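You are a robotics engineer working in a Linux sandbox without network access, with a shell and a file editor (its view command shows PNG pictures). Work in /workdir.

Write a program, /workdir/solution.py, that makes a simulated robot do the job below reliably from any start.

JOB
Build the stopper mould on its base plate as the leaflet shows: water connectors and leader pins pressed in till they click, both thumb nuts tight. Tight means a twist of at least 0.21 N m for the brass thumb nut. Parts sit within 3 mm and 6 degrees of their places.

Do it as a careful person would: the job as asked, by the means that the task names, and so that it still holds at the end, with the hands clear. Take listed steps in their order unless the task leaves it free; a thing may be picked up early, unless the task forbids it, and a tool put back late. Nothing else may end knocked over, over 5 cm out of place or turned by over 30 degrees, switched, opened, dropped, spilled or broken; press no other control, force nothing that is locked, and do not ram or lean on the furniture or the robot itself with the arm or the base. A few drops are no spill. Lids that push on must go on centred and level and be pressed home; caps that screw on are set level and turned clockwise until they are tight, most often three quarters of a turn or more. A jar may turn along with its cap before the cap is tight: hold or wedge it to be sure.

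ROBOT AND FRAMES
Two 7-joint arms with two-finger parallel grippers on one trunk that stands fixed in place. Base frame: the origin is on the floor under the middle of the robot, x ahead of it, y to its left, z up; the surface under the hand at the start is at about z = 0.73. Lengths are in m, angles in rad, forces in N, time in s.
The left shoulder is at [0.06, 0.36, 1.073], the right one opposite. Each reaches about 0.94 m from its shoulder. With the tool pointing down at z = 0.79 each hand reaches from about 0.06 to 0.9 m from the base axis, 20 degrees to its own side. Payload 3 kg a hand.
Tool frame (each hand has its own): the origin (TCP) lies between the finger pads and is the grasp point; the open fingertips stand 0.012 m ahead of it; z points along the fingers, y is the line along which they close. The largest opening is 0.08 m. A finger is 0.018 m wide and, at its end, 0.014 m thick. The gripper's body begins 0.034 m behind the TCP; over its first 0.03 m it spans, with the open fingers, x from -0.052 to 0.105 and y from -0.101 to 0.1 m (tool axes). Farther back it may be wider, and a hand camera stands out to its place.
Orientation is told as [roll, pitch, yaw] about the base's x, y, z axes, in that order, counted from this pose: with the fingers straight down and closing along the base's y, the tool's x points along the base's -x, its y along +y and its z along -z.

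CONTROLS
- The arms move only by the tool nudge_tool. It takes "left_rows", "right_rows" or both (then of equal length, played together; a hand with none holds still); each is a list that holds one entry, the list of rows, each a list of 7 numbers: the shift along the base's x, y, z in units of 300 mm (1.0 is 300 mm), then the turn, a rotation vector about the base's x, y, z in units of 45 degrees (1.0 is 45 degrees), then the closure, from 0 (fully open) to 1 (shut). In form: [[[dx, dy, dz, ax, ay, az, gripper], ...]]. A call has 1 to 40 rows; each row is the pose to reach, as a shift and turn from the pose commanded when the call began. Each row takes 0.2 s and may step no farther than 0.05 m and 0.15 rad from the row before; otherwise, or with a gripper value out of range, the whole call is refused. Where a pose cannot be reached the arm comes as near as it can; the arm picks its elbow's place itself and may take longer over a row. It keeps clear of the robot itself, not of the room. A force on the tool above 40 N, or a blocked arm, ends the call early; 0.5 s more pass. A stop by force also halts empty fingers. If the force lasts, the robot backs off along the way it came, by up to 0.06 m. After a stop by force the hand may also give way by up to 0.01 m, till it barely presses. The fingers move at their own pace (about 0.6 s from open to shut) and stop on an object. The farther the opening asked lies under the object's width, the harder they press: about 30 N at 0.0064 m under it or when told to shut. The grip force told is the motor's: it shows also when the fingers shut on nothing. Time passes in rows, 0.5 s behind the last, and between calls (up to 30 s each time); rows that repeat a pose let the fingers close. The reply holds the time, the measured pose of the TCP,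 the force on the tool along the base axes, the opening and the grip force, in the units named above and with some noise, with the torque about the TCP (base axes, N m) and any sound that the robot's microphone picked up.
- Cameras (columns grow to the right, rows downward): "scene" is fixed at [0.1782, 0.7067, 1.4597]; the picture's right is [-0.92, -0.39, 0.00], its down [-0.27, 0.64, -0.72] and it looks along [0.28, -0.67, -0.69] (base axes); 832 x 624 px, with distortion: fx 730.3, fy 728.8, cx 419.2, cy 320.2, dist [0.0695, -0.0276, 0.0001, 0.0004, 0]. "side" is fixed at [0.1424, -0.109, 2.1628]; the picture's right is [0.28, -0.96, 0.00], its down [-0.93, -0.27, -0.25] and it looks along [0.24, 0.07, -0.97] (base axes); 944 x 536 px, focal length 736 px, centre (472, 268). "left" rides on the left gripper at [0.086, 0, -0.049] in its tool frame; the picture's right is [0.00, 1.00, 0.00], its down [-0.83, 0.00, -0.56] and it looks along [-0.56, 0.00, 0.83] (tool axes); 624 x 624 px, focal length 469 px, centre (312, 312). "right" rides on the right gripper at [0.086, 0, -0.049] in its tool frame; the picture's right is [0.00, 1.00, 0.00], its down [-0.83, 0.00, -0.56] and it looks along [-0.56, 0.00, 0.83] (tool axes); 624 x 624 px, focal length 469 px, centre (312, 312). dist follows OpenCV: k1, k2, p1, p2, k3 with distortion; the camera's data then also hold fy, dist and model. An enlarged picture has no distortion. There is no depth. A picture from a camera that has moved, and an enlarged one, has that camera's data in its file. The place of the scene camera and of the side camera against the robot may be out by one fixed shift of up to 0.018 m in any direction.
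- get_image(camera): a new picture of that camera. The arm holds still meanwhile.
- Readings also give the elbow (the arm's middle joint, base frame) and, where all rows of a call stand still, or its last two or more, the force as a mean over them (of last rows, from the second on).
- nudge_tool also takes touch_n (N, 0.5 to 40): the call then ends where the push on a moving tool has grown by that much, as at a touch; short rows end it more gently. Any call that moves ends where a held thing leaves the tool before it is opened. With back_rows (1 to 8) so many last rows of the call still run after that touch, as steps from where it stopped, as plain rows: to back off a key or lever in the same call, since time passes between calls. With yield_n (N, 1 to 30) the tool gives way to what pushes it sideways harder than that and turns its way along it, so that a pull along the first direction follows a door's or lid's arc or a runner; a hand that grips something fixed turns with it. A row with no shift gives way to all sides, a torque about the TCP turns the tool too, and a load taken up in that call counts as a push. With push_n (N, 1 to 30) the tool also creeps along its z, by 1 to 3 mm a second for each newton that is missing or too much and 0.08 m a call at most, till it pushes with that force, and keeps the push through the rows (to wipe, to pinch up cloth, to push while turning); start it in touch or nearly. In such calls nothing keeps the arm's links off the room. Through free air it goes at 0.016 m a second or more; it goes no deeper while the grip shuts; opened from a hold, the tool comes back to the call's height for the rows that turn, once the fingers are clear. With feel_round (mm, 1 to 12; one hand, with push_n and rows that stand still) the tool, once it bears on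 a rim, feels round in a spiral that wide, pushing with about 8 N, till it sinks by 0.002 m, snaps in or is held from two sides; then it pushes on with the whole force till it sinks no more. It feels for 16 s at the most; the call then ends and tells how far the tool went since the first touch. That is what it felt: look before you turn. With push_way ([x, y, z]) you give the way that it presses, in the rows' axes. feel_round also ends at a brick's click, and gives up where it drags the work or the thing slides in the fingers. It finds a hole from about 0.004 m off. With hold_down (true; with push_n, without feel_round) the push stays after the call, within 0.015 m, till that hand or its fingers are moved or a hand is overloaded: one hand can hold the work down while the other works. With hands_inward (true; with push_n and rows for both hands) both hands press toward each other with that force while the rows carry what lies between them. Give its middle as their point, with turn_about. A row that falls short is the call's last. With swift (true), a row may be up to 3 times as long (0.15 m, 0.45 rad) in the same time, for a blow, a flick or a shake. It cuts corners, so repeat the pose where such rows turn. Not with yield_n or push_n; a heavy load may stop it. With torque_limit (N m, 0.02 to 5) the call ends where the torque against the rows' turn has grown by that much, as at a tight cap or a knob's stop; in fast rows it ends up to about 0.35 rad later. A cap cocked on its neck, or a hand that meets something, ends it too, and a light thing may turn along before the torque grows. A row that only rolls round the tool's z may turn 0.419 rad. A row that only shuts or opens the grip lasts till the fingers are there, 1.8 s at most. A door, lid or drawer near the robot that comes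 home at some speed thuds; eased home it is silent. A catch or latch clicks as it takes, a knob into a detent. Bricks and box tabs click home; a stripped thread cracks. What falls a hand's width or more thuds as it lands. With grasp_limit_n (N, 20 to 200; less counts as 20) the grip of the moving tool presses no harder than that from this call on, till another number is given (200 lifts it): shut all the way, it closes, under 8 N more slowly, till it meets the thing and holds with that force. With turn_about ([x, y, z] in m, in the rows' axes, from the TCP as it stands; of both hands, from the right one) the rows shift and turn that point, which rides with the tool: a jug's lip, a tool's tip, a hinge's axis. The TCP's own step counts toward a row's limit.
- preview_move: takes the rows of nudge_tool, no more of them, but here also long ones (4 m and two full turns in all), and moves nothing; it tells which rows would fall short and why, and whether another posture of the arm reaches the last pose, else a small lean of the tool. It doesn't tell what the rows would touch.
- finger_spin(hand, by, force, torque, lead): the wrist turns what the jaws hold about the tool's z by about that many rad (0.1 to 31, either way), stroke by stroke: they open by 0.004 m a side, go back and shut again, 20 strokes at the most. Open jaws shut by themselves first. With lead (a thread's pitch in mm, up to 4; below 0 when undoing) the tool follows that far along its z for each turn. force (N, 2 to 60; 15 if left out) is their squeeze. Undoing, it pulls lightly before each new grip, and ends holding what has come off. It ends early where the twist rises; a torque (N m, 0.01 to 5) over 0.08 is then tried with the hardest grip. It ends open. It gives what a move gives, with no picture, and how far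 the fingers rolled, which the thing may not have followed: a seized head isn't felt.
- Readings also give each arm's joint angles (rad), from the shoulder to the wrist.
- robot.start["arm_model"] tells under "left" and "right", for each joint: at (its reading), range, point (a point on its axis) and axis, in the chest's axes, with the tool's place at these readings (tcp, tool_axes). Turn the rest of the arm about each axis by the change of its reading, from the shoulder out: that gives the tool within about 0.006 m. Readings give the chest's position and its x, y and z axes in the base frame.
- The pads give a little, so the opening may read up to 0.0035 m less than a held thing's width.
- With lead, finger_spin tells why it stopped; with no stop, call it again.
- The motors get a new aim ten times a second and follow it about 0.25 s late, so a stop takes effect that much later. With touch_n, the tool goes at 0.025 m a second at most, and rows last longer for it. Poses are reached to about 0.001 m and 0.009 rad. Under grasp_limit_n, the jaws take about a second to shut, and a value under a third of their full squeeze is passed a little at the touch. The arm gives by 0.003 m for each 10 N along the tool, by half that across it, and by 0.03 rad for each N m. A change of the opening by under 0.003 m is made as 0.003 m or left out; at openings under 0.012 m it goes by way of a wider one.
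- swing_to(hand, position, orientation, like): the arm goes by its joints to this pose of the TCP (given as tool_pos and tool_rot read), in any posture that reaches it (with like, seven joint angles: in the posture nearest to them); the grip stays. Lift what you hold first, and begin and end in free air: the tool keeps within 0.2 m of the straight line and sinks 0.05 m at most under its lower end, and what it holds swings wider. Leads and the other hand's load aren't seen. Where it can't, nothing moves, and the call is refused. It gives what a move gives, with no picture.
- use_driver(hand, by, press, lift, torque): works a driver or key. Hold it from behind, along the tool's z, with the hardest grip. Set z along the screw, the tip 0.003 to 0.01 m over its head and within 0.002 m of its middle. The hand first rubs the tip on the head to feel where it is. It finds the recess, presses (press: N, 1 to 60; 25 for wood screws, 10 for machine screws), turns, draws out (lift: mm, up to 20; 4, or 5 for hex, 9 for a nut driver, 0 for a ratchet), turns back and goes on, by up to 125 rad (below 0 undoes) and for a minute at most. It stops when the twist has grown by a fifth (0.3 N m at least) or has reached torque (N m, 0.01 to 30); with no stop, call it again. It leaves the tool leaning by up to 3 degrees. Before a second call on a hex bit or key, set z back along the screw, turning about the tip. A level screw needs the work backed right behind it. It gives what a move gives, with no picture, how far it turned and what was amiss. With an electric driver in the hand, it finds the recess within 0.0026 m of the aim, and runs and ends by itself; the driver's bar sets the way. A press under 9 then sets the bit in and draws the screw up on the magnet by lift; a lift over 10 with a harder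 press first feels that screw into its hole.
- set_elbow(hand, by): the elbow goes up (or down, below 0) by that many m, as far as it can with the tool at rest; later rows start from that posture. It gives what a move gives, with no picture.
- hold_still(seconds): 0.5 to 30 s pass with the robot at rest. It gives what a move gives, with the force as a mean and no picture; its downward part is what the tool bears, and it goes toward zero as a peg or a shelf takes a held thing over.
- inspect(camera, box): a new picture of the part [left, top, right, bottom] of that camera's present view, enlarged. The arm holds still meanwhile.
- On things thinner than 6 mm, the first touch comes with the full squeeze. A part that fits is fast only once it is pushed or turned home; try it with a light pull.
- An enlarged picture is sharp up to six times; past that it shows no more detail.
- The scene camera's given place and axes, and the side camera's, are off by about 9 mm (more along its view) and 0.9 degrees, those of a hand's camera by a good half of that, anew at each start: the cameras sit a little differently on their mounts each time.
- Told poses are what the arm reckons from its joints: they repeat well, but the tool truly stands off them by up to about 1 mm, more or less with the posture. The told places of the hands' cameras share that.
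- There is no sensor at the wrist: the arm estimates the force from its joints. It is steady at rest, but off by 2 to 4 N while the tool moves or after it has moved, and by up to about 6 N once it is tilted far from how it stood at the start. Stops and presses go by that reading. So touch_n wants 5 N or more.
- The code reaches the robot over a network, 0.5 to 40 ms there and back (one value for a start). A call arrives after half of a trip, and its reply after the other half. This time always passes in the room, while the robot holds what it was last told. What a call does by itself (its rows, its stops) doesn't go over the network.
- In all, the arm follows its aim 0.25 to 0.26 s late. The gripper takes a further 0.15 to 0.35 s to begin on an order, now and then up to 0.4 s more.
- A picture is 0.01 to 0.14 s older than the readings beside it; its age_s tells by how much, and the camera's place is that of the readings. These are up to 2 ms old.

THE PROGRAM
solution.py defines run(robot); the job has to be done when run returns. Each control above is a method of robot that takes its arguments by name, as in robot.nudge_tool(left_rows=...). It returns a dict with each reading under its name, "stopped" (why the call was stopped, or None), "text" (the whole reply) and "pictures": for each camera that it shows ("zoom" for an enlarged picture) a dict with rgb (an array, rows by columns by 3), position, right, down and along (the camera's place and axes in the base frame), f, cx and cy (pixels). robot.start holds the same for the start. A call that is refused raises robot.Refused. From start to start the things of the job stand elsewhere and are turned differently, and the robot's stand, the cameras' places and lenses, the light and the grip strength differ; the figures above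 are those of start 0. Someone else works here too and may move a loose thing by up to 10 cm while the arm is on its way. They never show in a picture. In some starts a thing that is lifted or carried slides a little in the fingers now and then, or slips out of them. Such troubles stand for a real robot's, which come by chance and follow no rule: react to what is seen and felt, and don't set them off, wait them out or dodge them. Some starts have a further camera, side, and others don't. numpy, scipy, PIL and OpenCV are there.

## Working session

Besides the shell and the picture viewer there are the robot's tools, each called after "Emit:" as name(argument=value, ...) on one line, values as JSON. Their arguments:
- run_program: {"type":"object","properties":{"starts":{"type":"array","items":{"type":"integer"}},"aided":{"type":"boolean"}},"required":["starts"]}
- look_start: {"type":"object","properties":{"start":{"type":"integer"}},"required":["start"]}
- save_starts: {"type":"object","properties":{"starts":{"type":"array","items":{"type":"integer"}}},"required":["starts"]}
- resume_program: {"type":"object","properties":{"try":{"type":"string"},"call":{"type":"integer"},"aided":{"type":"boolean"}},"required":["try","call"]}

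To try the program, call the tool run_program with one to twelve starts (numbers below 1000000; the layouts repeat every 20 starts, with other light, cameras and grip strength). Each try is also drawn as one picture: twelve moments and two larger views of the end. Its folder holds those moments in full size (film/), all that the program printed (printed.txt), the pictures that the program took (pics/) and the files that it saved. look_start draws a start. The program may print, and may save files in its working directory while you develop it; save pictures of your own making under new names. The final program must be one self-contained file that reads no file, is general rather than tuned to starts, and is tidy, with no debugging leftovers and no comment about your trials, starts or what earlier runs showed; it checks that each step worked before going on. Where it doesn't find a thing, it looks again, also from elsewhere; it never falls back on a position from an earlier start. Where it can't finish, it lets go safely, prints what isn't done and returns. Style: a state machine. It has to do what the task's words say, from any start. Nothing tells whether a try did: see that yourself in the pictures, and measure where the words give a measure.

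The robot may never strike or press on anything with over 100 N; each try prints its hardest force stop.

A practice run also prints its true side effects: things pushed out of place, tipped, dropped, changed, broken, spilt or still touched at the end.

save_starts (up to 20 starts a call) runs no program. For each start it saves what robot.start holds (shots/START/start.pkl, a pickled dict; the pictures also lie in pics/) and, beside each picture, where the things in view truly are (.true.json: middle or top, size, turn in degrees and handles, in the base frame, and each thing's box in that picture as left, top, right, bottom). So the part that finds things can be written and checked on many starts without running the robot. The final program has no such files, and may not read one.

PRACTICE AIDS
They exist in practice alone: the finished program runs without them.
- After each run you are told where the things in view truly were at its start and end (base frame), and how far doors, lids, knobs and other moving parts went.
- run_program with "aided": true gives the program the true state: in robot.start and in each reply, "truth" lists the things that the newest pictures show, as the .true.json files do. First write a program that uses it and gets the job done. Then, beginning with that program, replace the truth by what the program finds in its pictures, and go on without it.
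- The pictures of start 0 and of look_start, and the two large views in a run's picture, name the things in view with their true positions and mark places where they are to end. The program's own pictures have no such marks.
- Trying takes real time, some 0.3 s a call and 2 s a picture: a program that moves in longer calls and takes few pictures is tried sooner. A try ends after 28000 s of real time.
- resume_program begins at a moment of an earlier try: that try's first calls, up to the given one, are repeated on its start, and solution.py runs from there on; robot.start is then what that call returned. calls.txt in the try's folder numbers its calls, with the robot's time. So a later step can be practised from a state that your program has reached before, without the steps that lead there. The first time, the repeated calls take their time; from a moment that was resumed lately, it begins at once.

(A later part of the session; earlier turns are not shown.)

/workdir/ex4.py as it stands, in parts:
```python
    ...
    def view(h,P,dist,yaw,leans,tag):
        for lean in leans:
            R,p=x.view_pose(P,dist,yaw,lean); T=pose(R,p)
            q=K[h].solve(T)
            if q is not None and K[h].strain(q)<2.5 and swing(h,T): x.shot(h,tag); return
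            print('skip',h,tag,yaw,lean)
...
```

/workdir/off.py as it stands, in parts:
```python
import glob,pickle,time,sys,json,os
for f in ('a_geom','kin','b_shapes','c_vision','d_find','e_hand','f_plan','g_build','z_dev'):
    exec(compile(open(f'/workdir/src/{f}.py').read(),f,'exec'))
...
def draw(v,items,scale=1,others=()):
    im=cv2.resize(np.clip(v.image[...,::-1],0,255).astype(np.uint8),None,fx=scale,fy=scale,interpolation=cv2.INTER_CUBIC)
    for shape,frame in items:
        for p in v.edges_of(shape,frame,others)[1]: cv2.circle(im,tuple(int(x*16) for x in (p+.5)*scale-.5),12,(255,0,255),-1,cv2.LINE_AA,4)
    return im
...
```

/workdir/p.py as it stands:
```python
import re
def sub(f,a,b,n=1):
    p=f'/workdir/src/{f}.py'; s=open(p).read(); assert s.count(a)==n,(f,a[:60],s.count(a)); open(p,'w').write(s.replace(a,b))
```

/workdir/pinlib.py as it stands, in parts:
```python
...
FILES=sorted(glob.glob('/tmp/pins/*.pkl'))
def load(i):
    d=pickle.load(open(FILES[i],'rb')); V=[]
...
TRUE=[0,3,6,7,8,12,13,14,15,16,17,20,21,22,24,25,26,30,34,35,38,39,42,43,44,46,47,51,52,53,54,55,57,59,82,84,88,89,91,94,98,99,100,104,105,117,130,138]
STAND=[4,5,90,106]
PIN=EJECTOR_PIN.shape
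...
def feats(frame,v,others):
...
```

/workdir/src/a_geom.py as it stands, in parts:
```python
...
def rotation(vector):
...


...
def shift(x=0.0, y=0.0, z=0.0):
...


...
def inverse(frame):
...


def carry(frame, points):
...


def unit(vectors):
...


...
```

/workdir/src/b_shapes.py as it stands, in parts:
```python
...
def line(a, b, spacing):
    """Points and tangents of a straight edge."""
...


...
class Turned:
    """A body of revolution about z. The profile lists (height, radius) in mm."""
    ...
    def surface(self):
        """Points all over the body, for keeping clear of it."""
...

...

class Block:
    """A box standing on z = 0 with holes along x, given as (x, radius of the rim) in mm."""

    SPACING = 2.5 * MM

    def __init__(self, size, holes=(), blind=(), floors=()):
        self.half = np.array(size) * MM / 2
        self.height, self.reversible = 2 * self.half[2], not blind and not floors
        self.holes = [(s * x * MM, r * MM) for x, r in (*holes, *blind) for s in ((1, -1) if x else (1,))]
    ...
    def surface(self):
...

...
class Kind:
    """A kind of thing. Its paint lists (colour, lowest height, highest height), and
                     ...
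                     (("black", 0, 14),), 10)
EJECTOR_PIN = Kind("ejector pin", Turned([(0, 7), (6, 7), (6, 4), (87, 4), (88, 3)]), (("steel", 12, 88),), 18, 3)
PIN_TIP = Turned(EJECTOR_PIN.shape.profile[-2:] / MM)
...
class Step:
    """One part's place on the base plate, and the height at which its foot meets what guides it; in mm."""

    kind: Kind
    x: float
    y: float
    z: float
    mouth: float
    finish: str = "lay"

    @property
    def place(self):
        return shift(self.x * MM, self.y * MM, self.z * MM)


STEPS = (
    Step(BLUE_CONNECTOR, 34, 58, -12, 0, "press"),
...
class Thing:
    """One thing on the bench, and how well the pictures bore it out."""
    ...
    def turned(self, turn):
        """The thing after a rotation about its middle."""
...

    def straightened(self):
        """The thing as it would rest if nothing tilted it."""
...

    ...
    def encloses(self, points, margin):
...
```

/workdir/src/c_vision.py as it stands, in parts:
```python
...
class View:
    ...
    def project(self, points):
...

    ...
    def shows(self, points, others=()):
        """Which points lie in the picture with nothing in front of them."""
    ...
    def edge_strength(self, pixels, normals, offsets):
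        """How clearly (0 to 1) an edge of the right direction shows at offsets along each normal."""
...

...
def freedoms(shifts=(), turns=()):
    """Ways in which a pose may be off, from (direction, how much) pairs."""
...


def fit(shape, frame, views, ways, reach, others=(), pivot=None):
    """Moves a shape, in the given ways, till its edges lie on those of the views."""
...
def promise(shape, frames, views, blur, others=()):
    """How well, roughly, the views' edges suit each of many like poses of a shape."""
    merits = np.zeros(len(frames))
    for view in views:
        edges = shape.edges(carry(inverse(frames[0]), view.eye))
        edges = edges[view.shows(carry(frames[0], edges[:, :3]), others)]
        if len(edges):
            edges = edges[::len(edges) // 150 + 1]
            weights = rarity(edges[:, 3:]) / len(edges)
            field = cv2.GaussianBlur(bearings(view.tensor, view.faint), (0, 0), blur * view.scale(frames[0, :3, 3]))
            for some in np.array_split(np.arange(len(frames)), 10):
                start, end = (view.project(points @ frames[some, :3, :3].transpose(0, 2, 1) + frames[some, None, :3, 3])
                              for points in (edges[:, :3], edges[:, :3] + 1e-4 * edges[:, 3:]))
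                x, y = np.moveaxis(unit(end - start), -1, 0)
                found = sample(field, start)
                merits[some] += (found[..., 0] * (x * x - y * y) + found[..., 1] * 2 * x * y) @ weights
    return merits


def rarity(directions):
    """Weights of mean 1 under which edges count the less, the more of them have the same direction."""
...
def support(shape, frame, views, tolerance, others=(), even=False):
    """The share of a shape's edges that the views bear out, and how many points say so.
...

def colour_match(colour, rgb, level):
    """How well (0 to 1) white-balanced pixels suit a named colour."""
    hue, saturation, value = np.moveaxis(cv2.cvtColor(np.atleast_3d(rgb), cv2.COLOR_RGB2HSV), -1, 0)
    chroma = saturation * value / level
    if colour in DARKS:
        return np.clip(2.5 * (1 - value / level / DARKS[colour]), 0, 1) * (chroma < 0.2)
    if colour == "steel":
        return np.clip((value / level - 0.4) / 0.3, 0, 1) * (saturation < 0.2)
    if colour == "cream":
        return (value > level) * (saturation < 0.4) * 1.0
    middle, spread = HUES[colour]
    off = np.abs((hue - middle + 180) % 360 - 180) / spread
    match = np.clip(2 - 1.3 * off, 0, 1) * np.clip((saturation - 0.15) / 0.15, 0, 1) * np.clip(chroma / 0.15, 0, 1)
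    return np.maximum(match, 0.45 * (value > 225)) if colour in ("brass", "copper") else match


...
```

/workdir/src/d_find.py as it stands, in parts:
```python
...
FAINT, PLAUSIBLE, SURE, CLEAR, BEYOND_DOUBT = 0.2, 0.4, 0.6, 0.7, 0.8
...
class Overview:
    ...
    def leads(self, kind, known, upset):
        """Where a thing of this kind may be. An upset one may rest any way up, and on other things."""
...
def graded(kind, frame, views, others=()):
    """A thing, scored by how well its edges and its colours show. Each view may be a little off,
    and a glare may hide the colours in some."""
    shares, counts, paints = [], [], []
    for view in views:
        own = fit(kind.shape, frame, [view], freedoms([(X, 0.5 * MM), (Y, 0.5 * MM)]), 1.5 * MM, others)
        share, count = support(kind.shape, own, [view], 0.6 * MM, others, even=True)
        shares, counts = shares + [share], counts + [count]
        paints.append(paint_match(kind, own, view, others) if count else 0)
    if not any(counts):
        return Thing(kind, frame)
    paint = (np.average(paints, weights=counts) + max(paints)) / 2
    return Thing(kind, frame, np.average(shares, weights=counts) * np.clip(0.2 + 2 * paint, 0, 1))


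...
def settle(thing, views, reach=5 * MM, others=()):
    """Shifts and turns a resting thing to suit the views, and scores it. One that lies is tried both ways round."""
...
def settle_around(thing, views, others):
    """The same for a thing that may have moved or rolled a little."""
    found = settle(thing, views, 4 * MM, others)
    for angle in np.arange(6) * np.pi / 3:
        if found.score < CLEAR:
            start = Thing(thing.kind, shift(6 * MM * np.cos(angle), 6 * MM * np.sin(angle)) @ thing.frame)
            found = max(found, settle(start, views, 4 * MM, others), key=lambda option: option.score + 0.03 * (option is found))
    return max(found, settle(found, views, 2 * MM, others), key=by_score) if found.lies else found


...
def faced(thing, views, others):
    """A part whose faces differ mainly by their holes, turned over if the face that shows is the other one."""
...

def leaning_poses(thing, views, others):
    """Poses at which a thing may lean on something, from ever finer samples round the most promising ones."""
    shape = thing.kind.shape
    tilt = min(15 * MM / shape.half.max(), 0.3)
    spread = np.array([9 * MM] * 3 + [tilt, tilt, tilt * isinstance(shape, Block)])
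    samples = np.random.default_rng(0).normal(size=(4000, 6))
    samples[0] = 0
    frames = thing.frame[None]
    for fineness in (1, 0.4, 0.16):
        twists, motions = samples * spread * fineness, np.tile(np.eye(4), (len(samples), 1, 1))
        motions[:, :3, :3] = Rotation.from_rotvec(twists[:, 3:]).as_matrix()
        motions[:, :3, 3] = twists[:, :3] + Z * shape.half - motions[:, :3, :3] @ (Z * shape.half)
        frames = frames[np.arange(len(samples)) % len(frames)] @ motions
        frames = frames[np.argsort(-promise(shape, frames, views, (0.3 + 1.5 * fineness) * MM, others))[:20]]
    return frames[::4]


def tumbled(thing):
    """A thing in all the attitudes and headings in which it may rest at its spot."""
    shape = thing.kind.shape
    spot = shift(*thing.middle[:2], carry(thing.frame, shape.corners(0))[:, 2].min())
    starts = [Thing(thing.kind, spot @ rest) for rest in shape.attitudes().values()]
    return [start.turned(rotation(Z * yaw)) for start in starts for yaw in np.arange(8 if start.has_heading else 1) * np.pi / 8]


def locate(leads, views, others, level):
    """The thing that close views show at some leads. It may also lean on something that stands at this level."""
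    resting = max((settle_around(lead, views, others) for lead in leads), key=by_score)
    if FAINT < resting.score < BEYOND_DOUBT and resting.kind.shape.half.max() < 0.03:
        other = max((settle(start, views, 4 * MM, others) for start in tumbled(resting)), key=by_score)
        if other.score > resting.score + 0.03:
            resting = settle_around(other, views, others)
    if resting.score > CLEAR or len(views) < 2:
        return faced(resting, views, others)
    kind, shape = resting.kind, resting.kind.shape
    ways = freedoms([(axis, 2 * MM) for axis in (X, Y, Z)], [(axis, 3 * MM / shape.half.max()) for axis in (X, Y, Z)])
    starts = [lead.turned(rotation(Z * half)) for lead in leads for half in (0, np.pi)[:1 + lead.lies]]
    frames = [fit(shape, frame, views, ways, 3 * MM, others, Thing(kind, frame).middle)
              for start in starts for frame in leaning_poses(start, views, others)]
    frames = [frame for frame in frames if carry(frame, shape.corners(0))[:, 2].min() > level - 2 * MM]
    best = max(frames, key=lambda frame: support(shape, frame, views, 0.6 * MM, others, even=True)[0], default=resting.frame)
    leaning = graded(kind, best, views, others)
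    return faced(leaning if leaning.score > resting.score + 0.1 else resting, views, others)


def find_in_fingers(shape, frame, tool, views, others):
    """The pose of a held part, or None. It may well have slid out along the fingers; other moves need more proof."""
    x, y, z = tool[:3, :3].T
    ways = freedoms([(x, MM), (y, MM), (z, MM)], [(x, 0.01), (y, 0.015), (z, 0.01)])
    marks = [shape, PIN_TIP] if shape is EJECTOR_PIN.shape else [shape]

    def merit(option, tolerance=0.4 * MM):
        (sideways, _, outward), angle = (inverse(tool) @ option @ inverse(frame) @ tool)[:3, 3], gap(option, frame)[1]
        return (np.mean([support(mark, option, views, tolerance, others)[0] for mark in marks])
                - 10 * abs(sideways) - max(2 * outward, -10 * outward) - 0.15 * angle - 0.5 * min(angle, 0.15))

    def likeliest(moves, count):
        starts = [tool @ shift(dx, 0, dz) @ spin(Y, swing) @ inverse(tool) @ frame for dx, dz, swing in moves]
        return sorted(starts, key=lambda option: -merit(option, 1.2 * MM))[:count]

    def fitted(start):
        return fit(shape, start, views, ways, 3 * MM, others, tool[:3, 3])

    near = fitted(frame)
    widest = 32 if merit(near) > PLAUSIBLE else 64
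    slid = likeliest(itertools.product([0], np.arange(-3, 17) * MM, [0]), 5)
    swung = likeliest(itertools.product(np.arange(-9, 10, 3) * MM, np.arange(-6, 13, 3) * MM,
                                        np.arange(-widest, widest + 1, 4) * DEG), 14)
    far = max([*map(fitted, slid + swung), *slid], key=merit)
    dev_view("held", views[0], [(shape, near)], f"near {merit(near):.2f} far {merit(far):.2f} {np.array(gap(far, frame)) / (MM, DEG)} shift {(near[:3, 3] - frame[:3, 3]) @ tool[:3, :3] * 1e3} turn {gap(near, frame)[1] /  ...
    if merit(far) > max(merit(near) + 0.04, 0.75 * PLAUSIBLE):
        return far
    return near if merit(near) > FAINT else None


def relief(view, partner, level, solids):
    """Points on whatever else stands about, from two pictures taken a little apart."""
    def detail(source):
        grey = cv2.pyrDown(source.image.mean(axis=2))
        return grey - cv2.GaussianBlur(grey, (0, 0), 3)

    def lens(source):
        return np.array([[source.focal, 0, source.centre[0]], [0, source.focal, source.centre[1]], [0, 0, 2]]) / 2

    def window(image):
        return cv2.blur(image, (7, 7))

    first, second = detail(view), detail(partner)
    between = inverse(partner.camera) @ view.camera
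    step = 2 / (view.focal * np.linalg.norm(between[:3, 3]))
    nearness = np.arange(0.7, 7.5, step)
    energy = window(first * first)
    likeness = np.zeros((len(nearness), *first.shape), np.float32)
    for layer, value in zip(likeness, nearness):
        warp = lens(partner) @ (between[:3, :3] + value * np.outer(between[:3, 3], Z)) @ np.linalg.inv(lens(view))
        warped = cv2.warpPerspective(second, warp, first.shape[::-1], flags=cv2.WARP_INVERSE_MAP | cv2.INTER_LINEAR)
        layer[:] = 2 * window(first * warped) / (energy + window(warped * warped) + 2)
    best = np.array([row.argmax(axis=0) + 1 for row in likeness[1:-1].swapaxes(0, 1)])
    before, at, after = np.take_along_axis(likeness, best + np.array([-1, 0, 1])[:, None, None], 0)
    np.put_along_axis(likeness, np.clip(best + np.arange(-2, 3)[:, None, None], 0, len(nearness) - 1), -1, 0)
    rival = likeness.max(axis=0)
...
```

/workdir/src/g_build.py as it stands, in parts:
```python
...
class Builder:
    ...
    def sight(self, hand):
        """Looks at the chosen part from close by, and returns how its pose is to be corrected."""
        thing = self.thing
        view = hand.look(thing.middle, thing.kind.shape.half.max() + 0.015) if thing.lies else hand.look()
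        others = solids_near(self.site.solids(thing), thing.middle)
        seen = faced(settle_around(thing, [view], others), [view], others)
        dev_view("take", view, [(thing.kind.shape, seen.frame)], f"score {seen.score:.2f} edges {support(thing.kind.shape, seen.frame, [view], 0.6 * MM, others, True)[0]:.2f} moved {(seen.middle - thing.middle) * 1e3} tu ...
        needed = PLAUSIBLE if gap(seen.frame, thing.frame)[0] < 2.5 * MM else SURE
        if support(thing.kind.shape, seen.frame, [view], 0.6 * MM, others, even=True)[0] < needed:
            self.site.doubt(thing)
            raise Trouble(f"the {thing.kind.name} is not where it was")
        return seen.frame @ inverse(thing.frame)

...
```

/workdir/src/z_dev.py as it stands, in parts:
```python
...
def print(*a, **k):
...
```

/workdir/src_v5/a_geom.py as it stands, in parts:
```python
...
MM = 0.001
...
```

```bash
cd /workdir && rm -rf src_v6 && cp -r src src_v6 && sed -n 100,116p src/b_shapes.py && python3 - <<'E'
exec(open('p.py').read())
sub('b_shapes','''class Block:''','''class Polished(Turned):
    """A slim steel body. It mirrors the bench, so its outline is faint; but streaks of light run along it."""

    def streaks(self, eye):
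        """Lines along the shank, then lines beyond each end, where the streaks stop."""
        across = unit(np.cross(Z, eye)) * self.profile[-1, 1]
        spans = ((10 * MM, self.height - 3 * MM, 0.7), (-13 * MM, -3 * MM, 1.3), (self.height + 3 * MM, self.height + 13 * MM, 1.3))
        return [np.stack([line(Z * low + side * across, Z * high + side * across, 3 * MM) for side in (-width, 0, width)])
                for low, high, width in spans]


class Block:''')
sub('b_shapes','Turned([(0, 7), (6, 7), (6, 4), (87, 4), (88, 3)])','Polished([(0, 7), (6, 7), (6, 4), (87, 4), (88, 3)])')
sub('c_vision','''        edges = shape.edges(carry(inverse(frames[0]), view.eye))
        edges = edges[view.shows(carry(frames[0], edges[:, :3]), others)]
        if len(edges):
            edges = edges[::len(edges) // 150 + 1]
            weights = rarity(edges[:, 3:]) / len(edges)
''','''        eye = carry(inverse(frames[0]), view.eye)
        edges = shape.edges(eye)
        edges = edges[view.shows(carry(frames[0], edges[:, :3]), others)]
        if len(edges):
            edges = edges[::len(edges) // 150 + 1]
            weights = rarity(edges[:, 3:]) / len(edges)
            for lines, weight in zip(shape.streaks(eye), (0.35, -0.1, -0.1)) if isinstance(shape, Polished) else ():
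                lines = lines.reshape(-1, 6)
                edges = np.vstack([edges, lines])
                weights = np.r_[weights, view.shows(carry(frames[0], lines[:, :3]), others) * weight / len(lines)]
''')
sub('c_vision','''def colour_match(''','''def streakiness(shape, frame, view, others):
    """How much more clearly streaks run along a polished shape than beyond its ends."""
    shares = []
    for lines in shape.streaks(carry(inverse(frame), view.eye)):
        left, middle, right = carry(frame, lines[..., :3])
        shown = view.shows(middle, others)
        across = view.project(right) - view.project(left)
        offsets = np.linspace(-0.65, 0.65, 25) * np.linalg.norm(across[0])
        strength = view.edge_strength(view.project(middle), unit(across), offsets).max(axis=1)
        shares.append(np.minimum(strength[shown] ** 2 / 0.5, 1).sum() / (shown.sum() + 1))
    return shares[0] - np.mean(shares[1:])


def likeness(shape, frame, view, others):
    """How well a view bears out a shape's edges, evenly counted, and its streaks; and how many points say so."""
    share, count = support(shape, frame, [view], 0.6 * MM, others, even=True)
    if isinstance(shape, Polished) and count:
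        share = max(share, (share + streakiness(shape, frame, view, others)) / 2)
    return share, count


def colour_match(''')
sub('d_find','share, count = support(kind.shape, own, [view], 0.6 * MM, others, even=True)','share, count = likeness(kind.shape, own, view, others)')
sub('d_find','''    found = settle(thing, views, 4 * MM, others)
''','''    found = max((settle(thing, views, reach * MM, others) for reach in (4, 1.5)[:1 + thing.lies]), key=by_score)
''')
sub('d_find','''    likeness = np.zeros((len(nearness)''','''    agreement = np.zeros((len(nearness)''')
s=open('src/d_find.py').read(); i=s.index('def relief'); open('src/d_find.py','w').write(s[:i]+s[i:].replace('likeness','agreement'))
sub('g_build','if support(thing.kind.shape, seen.frame, [view], 0.6 * MM, others, even=True)[0] < needed:','if likeness(thing.kind.shape, seen.frame, view, others)[0] < needed:')
sub('d_find','''def leaning_poses(thing, views, others):
    """Poses at which a thing may lean on something, from ever finer samples round the most promising ones."""''','''def leaning_poses(thing, views, others, level):
    """Poses at which a thing may lean on something, from ever finer samples round the most promising ones."""''')
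sub('d_find','''    samples[0] = 0
    frames = thing.frame[None]
    for fineness in (1, 0.4, 0.16):''','''    samples[:20] = 0
    frames, corners = thing.frame[None], shape.corners(0)
    for fineness in (1, 0.4, 0.16, 0.07):''')
sub('d_find','''        frames = frames[np.argsort(-promise(shape, frames, views, (0.3 + 1.5 * fineness) * MM, others))[:20]]
''','''        sunk = np.maximum(level - MM - frames[:, 2, 3] - (frames[:, 2, :3] @ corners.T).min(axis=1), 0)
        frames = frames[np.argsort(sunk / (10 * MM) - promise(shape, frames, views, (0.3 + 1.5 * fineness) * MM, others))[:20]]
''')
sub('d_find','''    if resting.score > CLEAR or len(views) < 2:
        return faced(resting, views, others)
    kind, shape = resting.kind, resting.kind.shape
''','''    kind, shape = resting.kind, resting.kind.shape
    if len(views) < 2 or resting.score > CLEAR and not (resting.lies and isinstance(shape, Polished)):
        return faced(resting, views, others)
''')
sub('d_find','''    frames = [fit(shape, frame, views, ways, 3 * MM, others, Thing(kind, frame).middle)
              for start in starts for frame in leaning_poses(start, views, others)]
    frames = [frame for frame in frames if carry(frame, shape.corners(0))[:, 2].min() > level - 2 * MM]
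    best = max(frames, key=lambda frame: support(shape, frame, views, 0.6 * MM, others, even=True)[0], default=resting.frame)
    leaning = graded(kind, best, views, others)
    return faced(leaning if leaning.score > resting.score + 0.1 else resting, views, others)
''','''    frames = [frame for start in starts for frame in leaning_poses(start, views, others, level)]
    frames += [fit(shape, frame, views, ways, 3 * MM, others, Thing(kind, frame).middle) for frame in frames]
    best = max((frame for frame in frames if Thing(kind, frame).bottom > level - 2 * MM), default=resting.frame,
               key=lambda frame: sum(np.prod(likeness(shape, frame, view, others)) for view in views))
    leaning = graded(kind, best, views, others)
    level_again = leaning.straightened()
    level_again.frame[2, 3] += level - level_again.bottom
    resting = max(resting, settle(level_again, views, 1.5 * MM, others), key=by_score)
    return faced(leaning if leaning.score > resting.score + (0.03 if isinstance(shape, Polished) else 0.1) else resting, views, others)
''')
sub('b_shapes','''    @property
    def up(self):''','''    @property
    def bottom(self):
        return carry(self.frame, self.kind.shape.corners(0))[:, 2].min()

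    @property
    def up(self):''')
sub('d_find','spot = shift(*thing.middle[:2], carry(thing.frame, shape.corners(0))[:, 2].min())','spot = shift(*thing.middle[:2], thing.bottom)')
E
cat > t.py <<'E'
exec(open('/workdir/pinlib.py').read())
R={}
for i in range(int(sys.argv[1]),len(FILES),2):
    d=load(i); V,O=d['V'],d['others']; t0=time.time()
    if i not in TRUE+STAND and d['score']<0.36: continue
    t=locate(d['L'],V,O,d['level'])
    R[i]=(t.frame,t.score,d['score'],time.time()-t0)
pickle.dump(R,open(f'/tmp/s{sys.argv[1]}.pkl','wb'))
E
cat > t2.py <<'E'
exec(open('/workdir/pinlib.py').read())
R0={**pickle.load(open('/tmp/r0.pkl','rb')),**pickle.load(open('/tmp/r1.pkl','rb'))}
R={**pickle.load(open('/tmp/s0.pkl','rb')),**pickle.load(open('/tmp/s1.pkl','rb'))}
out=[]
for i in sorted(R,key=lambda i:-R[i][1]):
    f,s,s0,t=R[i]; e=np.linalg.norm(carry(f,[0*Z,0.088*Z])-carry(R0[i][0],[0*Z,0.088*Z]),axis=1).max()*1e3
    out.append(f"{i}{'T' if i in TRUE else 'S' if i in STAND else '-'} {s:.2f}({s0:.2f}) r{f[2,2]:.2f}"+(f" e{e:.0f}" if i in TRUE else ''))
print(' | '.join(out)); print('time',np.mean([r[3] for r in R.values()]))
E
time (python3 t.py 0 & python3 t.py 1; wait); python3 t2.py
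```

```text
    def attitudes(self):
        """The ways in which it can rest on a level surface."""
        result = {"upright": pose()}
        h, r = self.profile.T
        if not self.reversible and self.height < 15 * r[-1]:
            result["inverted"] = shift(z=self.height) @ spin(X, np.pi)
        ahead = h > self.height / 2
        slope = max(np.min((r[i] - r[~ahead]) / (h[i] - h[~ahead])) for i in np.flatnonzero(ahead))
        lying = spin(Y, np.pi / 2 - np.arctan(slope)) @ shift(z=-self.height / 2)
        result["lying"] = shift(z=-carry(lying, np.c_[r, 0 * r, h])[:, 2].min()) @ lying
        return result

    def resting_up(self, up):
        """Which way is up, in its own axes, once it has sunk into the attitude nearest to this one."""
        rise = min((1, -1, self.attitudes()["lying"][2, 2]), key=lambda z: abs(np.arcsin(z) - np.arcsin(0.999 * up[2])))
        return unit(up * [1, 1, 0]) * np.sqrt(1 - rise ** 2) + Z * rise

3T 0.85(0.84) r-0.01 e1 | 0T 0.83(0.41) r0.02 e2 | 15T 0.83(0.83) r-0.04 e1 | 13T 0.82(0.82) r-0.04 e0 | 14T 0.82(0.82) r-0.04 e1 | 21T 0.80(0.69) r-0.04 e2 | 88T 0.79(0.74) r-0.04 e1 | 106S 0.78(0.78) r1.00 | 20T 0.78(0.69) r-0.04 e0 | 42T 0.78(0.56) r-0.04 e1 | 38T 0.78(0.46) r-0.04 e1 | 24T 0.77(0.57) r-0.04 e1 | 34T 0.77(0.46) r-0.04 e2 | 25T 0.77(0.65) r-0.04 e2 | 16T 0.77(0.68) r-0.04 e1 | 89T 0.77(0.72) r-0.04 e1 | 17T 0.76(0.68) r-0.04 e2 | 22T 0.76(0.59) r-0.04 e1 | 4S 0.76(0.76) r1.00 | 44T 0.75(0.59) r-0.04 e1 | 26T 0.75(0.65) r-0.04 e1 | 47T 0.74(0.63) r-0.04 e2 | 43T 0.74(0.50) r-0.04 e2 | 55T 0.74(0.68) r-0.04 e2 | 100T 0.74(0.45) r0.20 e6 | 105T 0.74(0.65) r-0.04 e1 | 12T 0.74(0.73) r-0.04 e17 | 57T 0.74(0.66) r-0.04 e2 | 90S 0.73(0.73) r1.00 | 5S 0.73(0.73) r1.00 | 46T 0.73(0.50) r-0.04 e1 | 51T 0.72(0.56) r0.12 e2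 | 39T 0.72(0.55) r-0.04 e1 | 35T 0.72(0.54) r-0.04 e1 | 30T 0.71(0.55) r-0.04 e1 | 53T 0.70(0.63) r0.15 e1 | 91T 0.68(0.58) r-0.04 e2 | 132- 0.68(0.61) r-0.09 | 104T 0.67(0.65) r-0.04 e94 | 99T 0.67(0.61) r-0.04 e3 | 59T 0.67(0.48) r-0.04 e0 | 84T 0.66(0.47) r-0.04 e1 | 98T 0.65(0.46) r0.22 e1 | 94T 0.65(0.57) r-0.04 e14 | 6T 0.65(0.55) r-0.04 e92 | 52T 0.65(0.51) r-0.04 e20 | 82T 0.64(0.48) r-0.04 e1 | 7T 0.64(0.60) r0.18 e1 | 130T 0.63(0.54) r-0.04 e12 | 117T 0.60(0.60) r-0.04 e12 | 54T 0.59(0.34) r-0.04 e90 | 110- 0.57(0.45) r0.57 | 138T 0.55(0.55) r-0.04 e15 | 8T 0.55(0.58) r-0.04 e89 | 111- 0.51(0.46) r0.07 | 137- 0.50(0.39) r-0.04 | 133- 0.49(0.49) r0.93 | 140- 0.49(0.49) r0.93 | 125- 0.48(0.48) r-0.04 | 123- 0.48(0.48) r-0.04 | 129- 0.47(0.47) r-0.04 | 45- 0.47(0.44) r-0.04 | 76- 0.47(0.45) r0.99 | 1- 0.45(0.40) r0.11 | 118- 0.43(0.48) r0.97 | 32- 0.43(0.48) r0.98 | 78- 0.42(0.42) r-0.04 | 108- 0.42(0.48) r0.14 | 103- 0.41(0.39) r-0.04 | 74- 0.40(0.45) r0.93 | 2- 0.39(0.39) r1.00 | 121- 0.38(0.38) r-0.04 | 139- 0.38(0.46) r0.83 | 18- 0.38(0.45) r-0.04 | 97- 0.37(0.37) r0.85 | 83- 0.37(0.36) r0.97 | 11- 0.37(0.38) r0.84 | 113- 0.36(0.37) r0.96 | 109- 0.36(0.41) r-0.04 | 131- 0.33(0.40) r0.89 | 67- 0.33(0.37) r-0.04 | 124- 0.33(0.37) r0.95 | 87- 0.33(0.41) r-0.04 | 49- 0.28(0.38) r0.87
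time 4.838764440445673
real	3m35.865s
user	6m43.289s
sys	0m0.843s
```

```bash
cd /workdir && cat > t3.py <<'E'
exec(open('/workdir/pinlib.py').read())
R0={**pickle.load(open('/tmp/r0.pkl','rb')),**pickle.load(open('/tmp/r1.pkl','rb'))}
R={**pickle.load(open('/tmp/s0.pkl','rb')),**pickle.load(open('/tmp/s1.pkl','rb'))}
rows=[]
for i in map(int,sys.argv[1:]):
    d=load(i); V,O=d['V'],d['others']; ims=[]
    for f in (R[i][0],R0[i][0]):
        print(i,f"graded {graded(EJECTOR_PIN,f,V,O).score:.2f} r{f[2,2]:.2f}",np.array([likeness(PIN,f,v,O)[0] for v in V]),np.array([support(PIN,f,[v],0.6*MM,O,True)[0] for v in V]),'prom',promise(PIN,np.array([f]*10),V,0.4*MM,O)[0].round(2), np.mean([feats(f,v,O) for v in V],axis=0))
        ims+=[cv2.resize(draw(v,[(PIN,f)]),(260,260),interpolation=cv2.INTER_AREA) for v in V[:3]]+[np.zeros((260,260,3),np.uint8)]*(3-len(V))
    rows.append(np.hstack(ims))
cv2.imwrite('v/m1.png',np.vstack(rows))
E
python3 t3.py 104 6 54 12 52 94
```

```text
104 graded 0.67 r-0.04 [0.7  0.6  0.69] [0.52 0.34 0.53] prom 1.15 [0.56 0.   0.21 0.91 0.   0.14 0.91]
104 graded 0.69 r0.20 [0.65 0.64 0.7 ] [0.59 0.64 0.7 ] prom 1.25 [0.77 0.63 0.45 0.94 0.17 0.47 0.98]
6 graded 0.65 r-0.04 [0.67 0.66 0.51] [0.48 0.48 0.42] prom 0.95 [0.47 0.   0.39 0.86 0.   0.23 0.95]
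6 graded 0.67 r0.17 [0.68 0.73 0.59] [0.59 0.63 0.59] prom 1.06 [0.62 0.59 0.59 0.86 0.29 0.   0.76]
54 graded 0.59 r-0.04 [0.68 0.7  0.38] [0.63 0.46 0.21] prom 1.01 [0.46 0.   0.37 0.89 0.   0.27 0.97]
54 graded 0.69 r0.17 [0.69 0.71 0.6 ] [0.63 0.51 0.59] prom 1.14 [0.59 0.59 0.6  0.88 0.19 0.14 0.74]
12 graded 0.74 r-0.04 [0.69 0.75 0.77] [0.53 0.65 0.64] prom 1.7 [0.62 0.   0.64 0.93 0.   0.14 0.92]
12 graded 0.75 r-0.21 [0.72 0.74 0.74] [0.6  0.66 0.74] prom 1.46 [0.73 0.67 0.54 0.92 0.14 0.13 0.94]
52 graded 0.65 r-0.04 [0.64 0.64 0.57] [0.45 0.37 0.43] prom 0.78 [0.5  0.42 0.   0.9  0.13 0.   0.99]
52 graded 0.70 r0.19 [0.62 0.77 0.62] [0.51 0.62 0.62] prom 1.19 [0.59 0.64 0.49 0.91 0.17 0.19 0.8 ]
94 graded 0.65 r-0.04 [0.68 0.7  0.52] [0.49 0.52 0.16] prom 0.82 [0.6  0.14 0.06 0.85 0.   0.11 0.88]
94 graded 0.64 r-0.02 [0.7  0.59 0.69] [0.58 0.59 0.64] prom 1.12 [0.71 0.55 0.59 0.91 0.29 0.12 0.87]
```

View /workdir/v/m1.png

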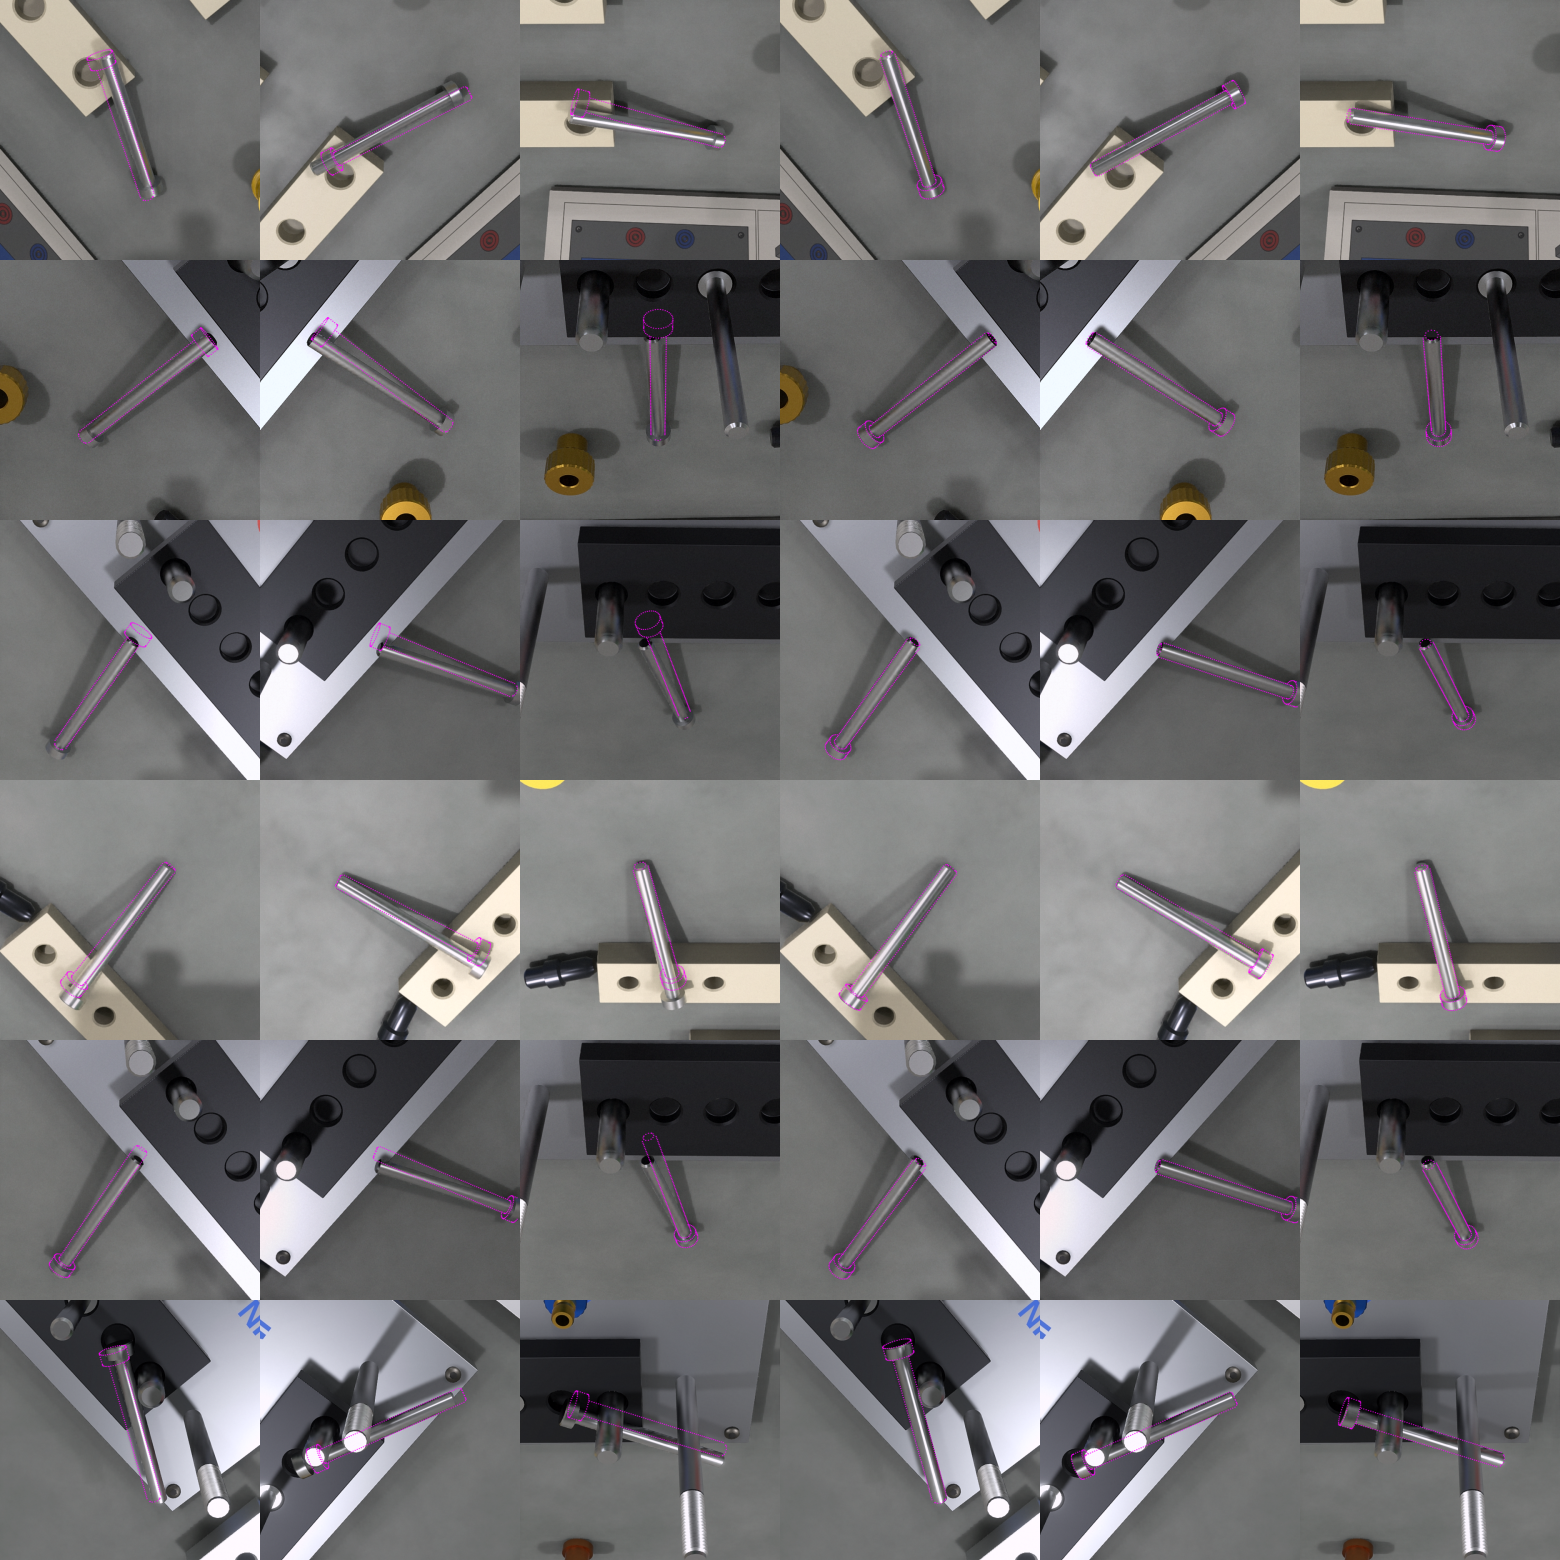

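```bash
cd /workdir && python3 - <<'E'
exec(open('p.py').read())
s=open('src/d_find.py').read(); i=s.index('def locate('); j=s.index('def find_in_fingers')
s=s[:i]+'''def unburied(thing, others):
    """A tumbled thing, marked down as far as its pose would have it inside plates and racks."""
    points = carry(thing.frame, thing.kind.shape.surface())
    buried = sum(Thing(Kind("solid", shape), frame).encloses(points, -1.5 * MM).mean()
                 for shape, frame in others if isinstance(shape, Block) and thing.has_heading)
    return replace(thing, score=thing.score * max(1 - 2 * buried, 0))


def leaning(leads, views, others, level):
    """The thing that close views show near some leads, in whatever pose; or None."""
    kind, shape = leads[0].kind, leads[0].kind.shape
    ways = freedoms([(axis, 2 * MM) for axis in (X, Y, Z)], [(axis, 3 * MM / shape.half.max()) for axis in (X, Y, Z)])
    starts = [lead.turned(rotation(Z * half)) for lead in leads for half in (0, np.pi)[:1 + lead.lies]]
    frames = [frame for start in starts for frame in leaning_poses(start, views, others, level)]
    frames += [fit(shape, frame, views, ways, 3 * MM, others, Thing(kind, frame).middle) for frame in frames]
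    options = []
    for frame in frames:
        shares, counts = np.transpose([likeness(shape, frame, view, others) for view in views])
        options.append(unburied(Thing(kind, frame, shares @ counts / (counts.sum() + 1)), others))
    best = max((option for option in options if option.bottom > level - 2 * MM), key=by_score, default=None)
    return best and unburied(graded(kind, best.frame, views, others), others)


def locate(leads, views, others, level):
    """The thing that close views show at some leads. It may also lean on something that stands at this level."""
    def best_of(things):
        return max((unburied(thing, others) for thing in things), key=by_score)

    found = best_of(settle_around(lead, views, others) for lead in leads)
    if FAINT < found.score < BEYOND_DOUBT and found.kind.shape.half.max() < 0.03:
        other = best_of(settle(start, views, 4 * MM, others) for start in tumbled(found))
        if other.score > found.score + 0.03:
            found = best_of([settle_around(other, views, others)])
    elusive = found.lies and isinstance(found.kind.shape, Polished)
    if len(views) > 1 and (found.score < CLEAR or elusive) and (free := leaning(leads, views, others, level)):
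        flat = free.straightened()
        flat = Thing(flat.kind, shift(z=level - flat.bottom) @ flat.frame)
        found = max(found, best_of([settle(flat, views, 1.5 * MM, others)]), key=by_score)
        if free.score > found.score + (0.03 if elusive else 0.1):
            found = free
    return faced(found, views, others)


'''+s[j:]
open('src/d_find.py','w').write(s)
E
sed -i "s/d\['score'\]<0.36/d['score']<0.44/" t.py; time (python3 t.py 0 & python3 t.py 1; wait); python3 t2.py
```

```text
3T 0.85(0.84) r-0.01 e1 | 0T 0.83(0.41) r0.02 e2 | 15T 0.83(0.83) r-0.04 e1 | 13T 0.82(0.82) r-0.04 e0 | 14T 0.82(0.82) r-0.04 e1 | 21T 0.80(0.69) r-0.04 e2 | 88T 0.79(0.74) r-0.04 e1 | 106S 0.78(0.78) r1.00 | 20T 0.78(0.69) r-0.04 e0 | 42T 0.78(0.56) r-0.04 e1 | 38T 0.78(0.46) r-0.04 e1 | 24T 0.77(0.57) r-0.04 e1 | 34T 0.77(0.46) r-0.04 e2 | 25T 0.77(0.65) r-0.04 e2 | 16T 0.77(0.68) r-0.04 e1 | 89T 0.77(0.72) r-0.04 e1 | 12T 0.76(0.73) r-0.22 e1 | 17T 0.76(0.68) r-0.04 e2 | 22T 0.76(0.59) r-0.04 e1 | 4S 0.76(0.76) r1.00 | 44T 0.75(0.59) r-0.04 e1 | 26T 0.75(0.65) r-0.04 e1 | 132- 0.74(0.61) r-0.20 | 47T 0.74(0.63) r-0.04 e2 | 43T 0.74(0.50) r-0.04 e2 | 55T 0.74(0.68) r-0.04 e2 | 100T 0.74(0.45) r0.20 e6 | 105T 0.74(0.65) r-0.04 e1 | 57T 0.74(0.66) r-0.04 e2 | 90S 0.73(0.73) r1.00 | 5S 0.73(0.73) r1.00 | 46T 0.73(0.50) r-0.04 e1 | 39T 0.72(0.55) r-0.04 e1 | 35T 0.72(0.54) r-0.04 e1 | 30T 0.71(0.55) r-0.04 e1 | 53T 0.70(0.63) r0.15 e1 | 51T 0.70(0.56) r0.12 e2 | 91T 0.68(0.58) r-0.04 e2 | 6T 0.68(0.55) r0.17 e0 | 99T 0.67(0.61) r-0.04 e3 | 59T 0.67(0.48) r-0.04 e0 | 104T 0.66(0.65) r0.22 e2 | 84T 0.66(0.47) r-0.04 e1 | 98T 0.65(0.46) r0.22 e1 | 52T 0.65(0.51) r0.12 e5 | 82T 0.64(0.48) r-0.04 e1 | 7T 0.64(0.60) r0.15 e2 | 130T 0.63(0.54) r-0.04 e12 | 94T 0.62(0.57) r-0.04 e3 |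 8T 0.58(0.58) r0.15 e6 | 110- 0.57(0.45) r0.57 | 54T 0.57(0.34) r0.22 e10 | 138T 0.53(0.55) r-0.04 e18 | 111- 0.51(0.46) r0.07 | 133- 0.49(0.49) r0.93 | 140- 0.49(0.49) r0.93 | 117T 0.48(0.60) r-0.04 e9 | 125- 0.48(0.48) r-0.04 | 123- 0.48(0.48) r-0.04 | 129- 0.47(0.47) r-0.04 | 76- 0.47(0.45) r0.99 | 118- 0.43(0.48) r0.97 | 32- 0.43(0.48) r0.98 | 108- 0.42(0.48) r0.14 | 74- 0.40(0.45) r0.93 | 139- 0.38(0.46) r0.83 | 18- 0.38(0.45) r-0.04
time 6.018605410163082
real	3m28.006s
user	6m30.827s
sys	0m0.710s
```

```bash
cd /workdir && python3 t3.py 132 117 130 138 54 2>&1 | tail -12
```

```text
132 graded 0.74 r-0.20 [0.62 0.85] [0.54 0.85] prom 0.78 [0.79 0.14 0.51 0.52 0.   0.23 0.44]
132 graded 0.63 r-0.09 [0.5  0.76] [0.41 0.76] prom 0.71 [0.65 0.62 0.05 0.52 0.12 0.   0.69]
117 graded 0.48 r-0.04 [0.51 0.58 0.24] [0.39 0.48 0.24] prom 0.67 [0.6  0.27 0.03 0.61 0.13 0.28 0.52]
117 graded 0.43 r0.06 [0.42 0.59 0.14] [0.26 0.32 0.07] prom 0.49 [0.31 0.18 0.01 0.71 0.12 0.22 1.  ]
130 graded 0.63 r-0.04 [0.59 0.62 0.47] [0.46 0.57 0.47] prom 0.65 [0.61 0.48 0.22 0.6  0.16 0.13 0.92]
130 graded 0.52 r0.02 [0.51 0.64 0.32] [0.29 0.39 0.04] prom 0.5 [0.36 0.18 0.03 0.8  0.14 0.   0.9 ]
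138 graded 0.53 r-0.04 [0.55 0.62 0.22] [0.36 0.41 0.22] prom 0.5 [0.3  0.45 0.08 0.61 0.15 0.1  0.98]
138 graded 0.42 r0.11 [0.46 0.63 0.12] [0.3  0.48 0.04] prom 0.58 [0.4  0.22 0.13 0.7  0.16 0.39 0.93]
54 graded 0.57 r0.22 [0.57 0.72 0.41] [0.42 0.59 0.4 ] prom 0.89 [0.62 0.4  0.36 0.89 0.13 0.38 1.  ]
54 graded 0.69 r0.17 [0.69 0.71 0.6 ] [0.63 0.51 0.59] prom 1.14 [0.59 0.59 0.6  0.88 0.19 0.14 0.74]
```

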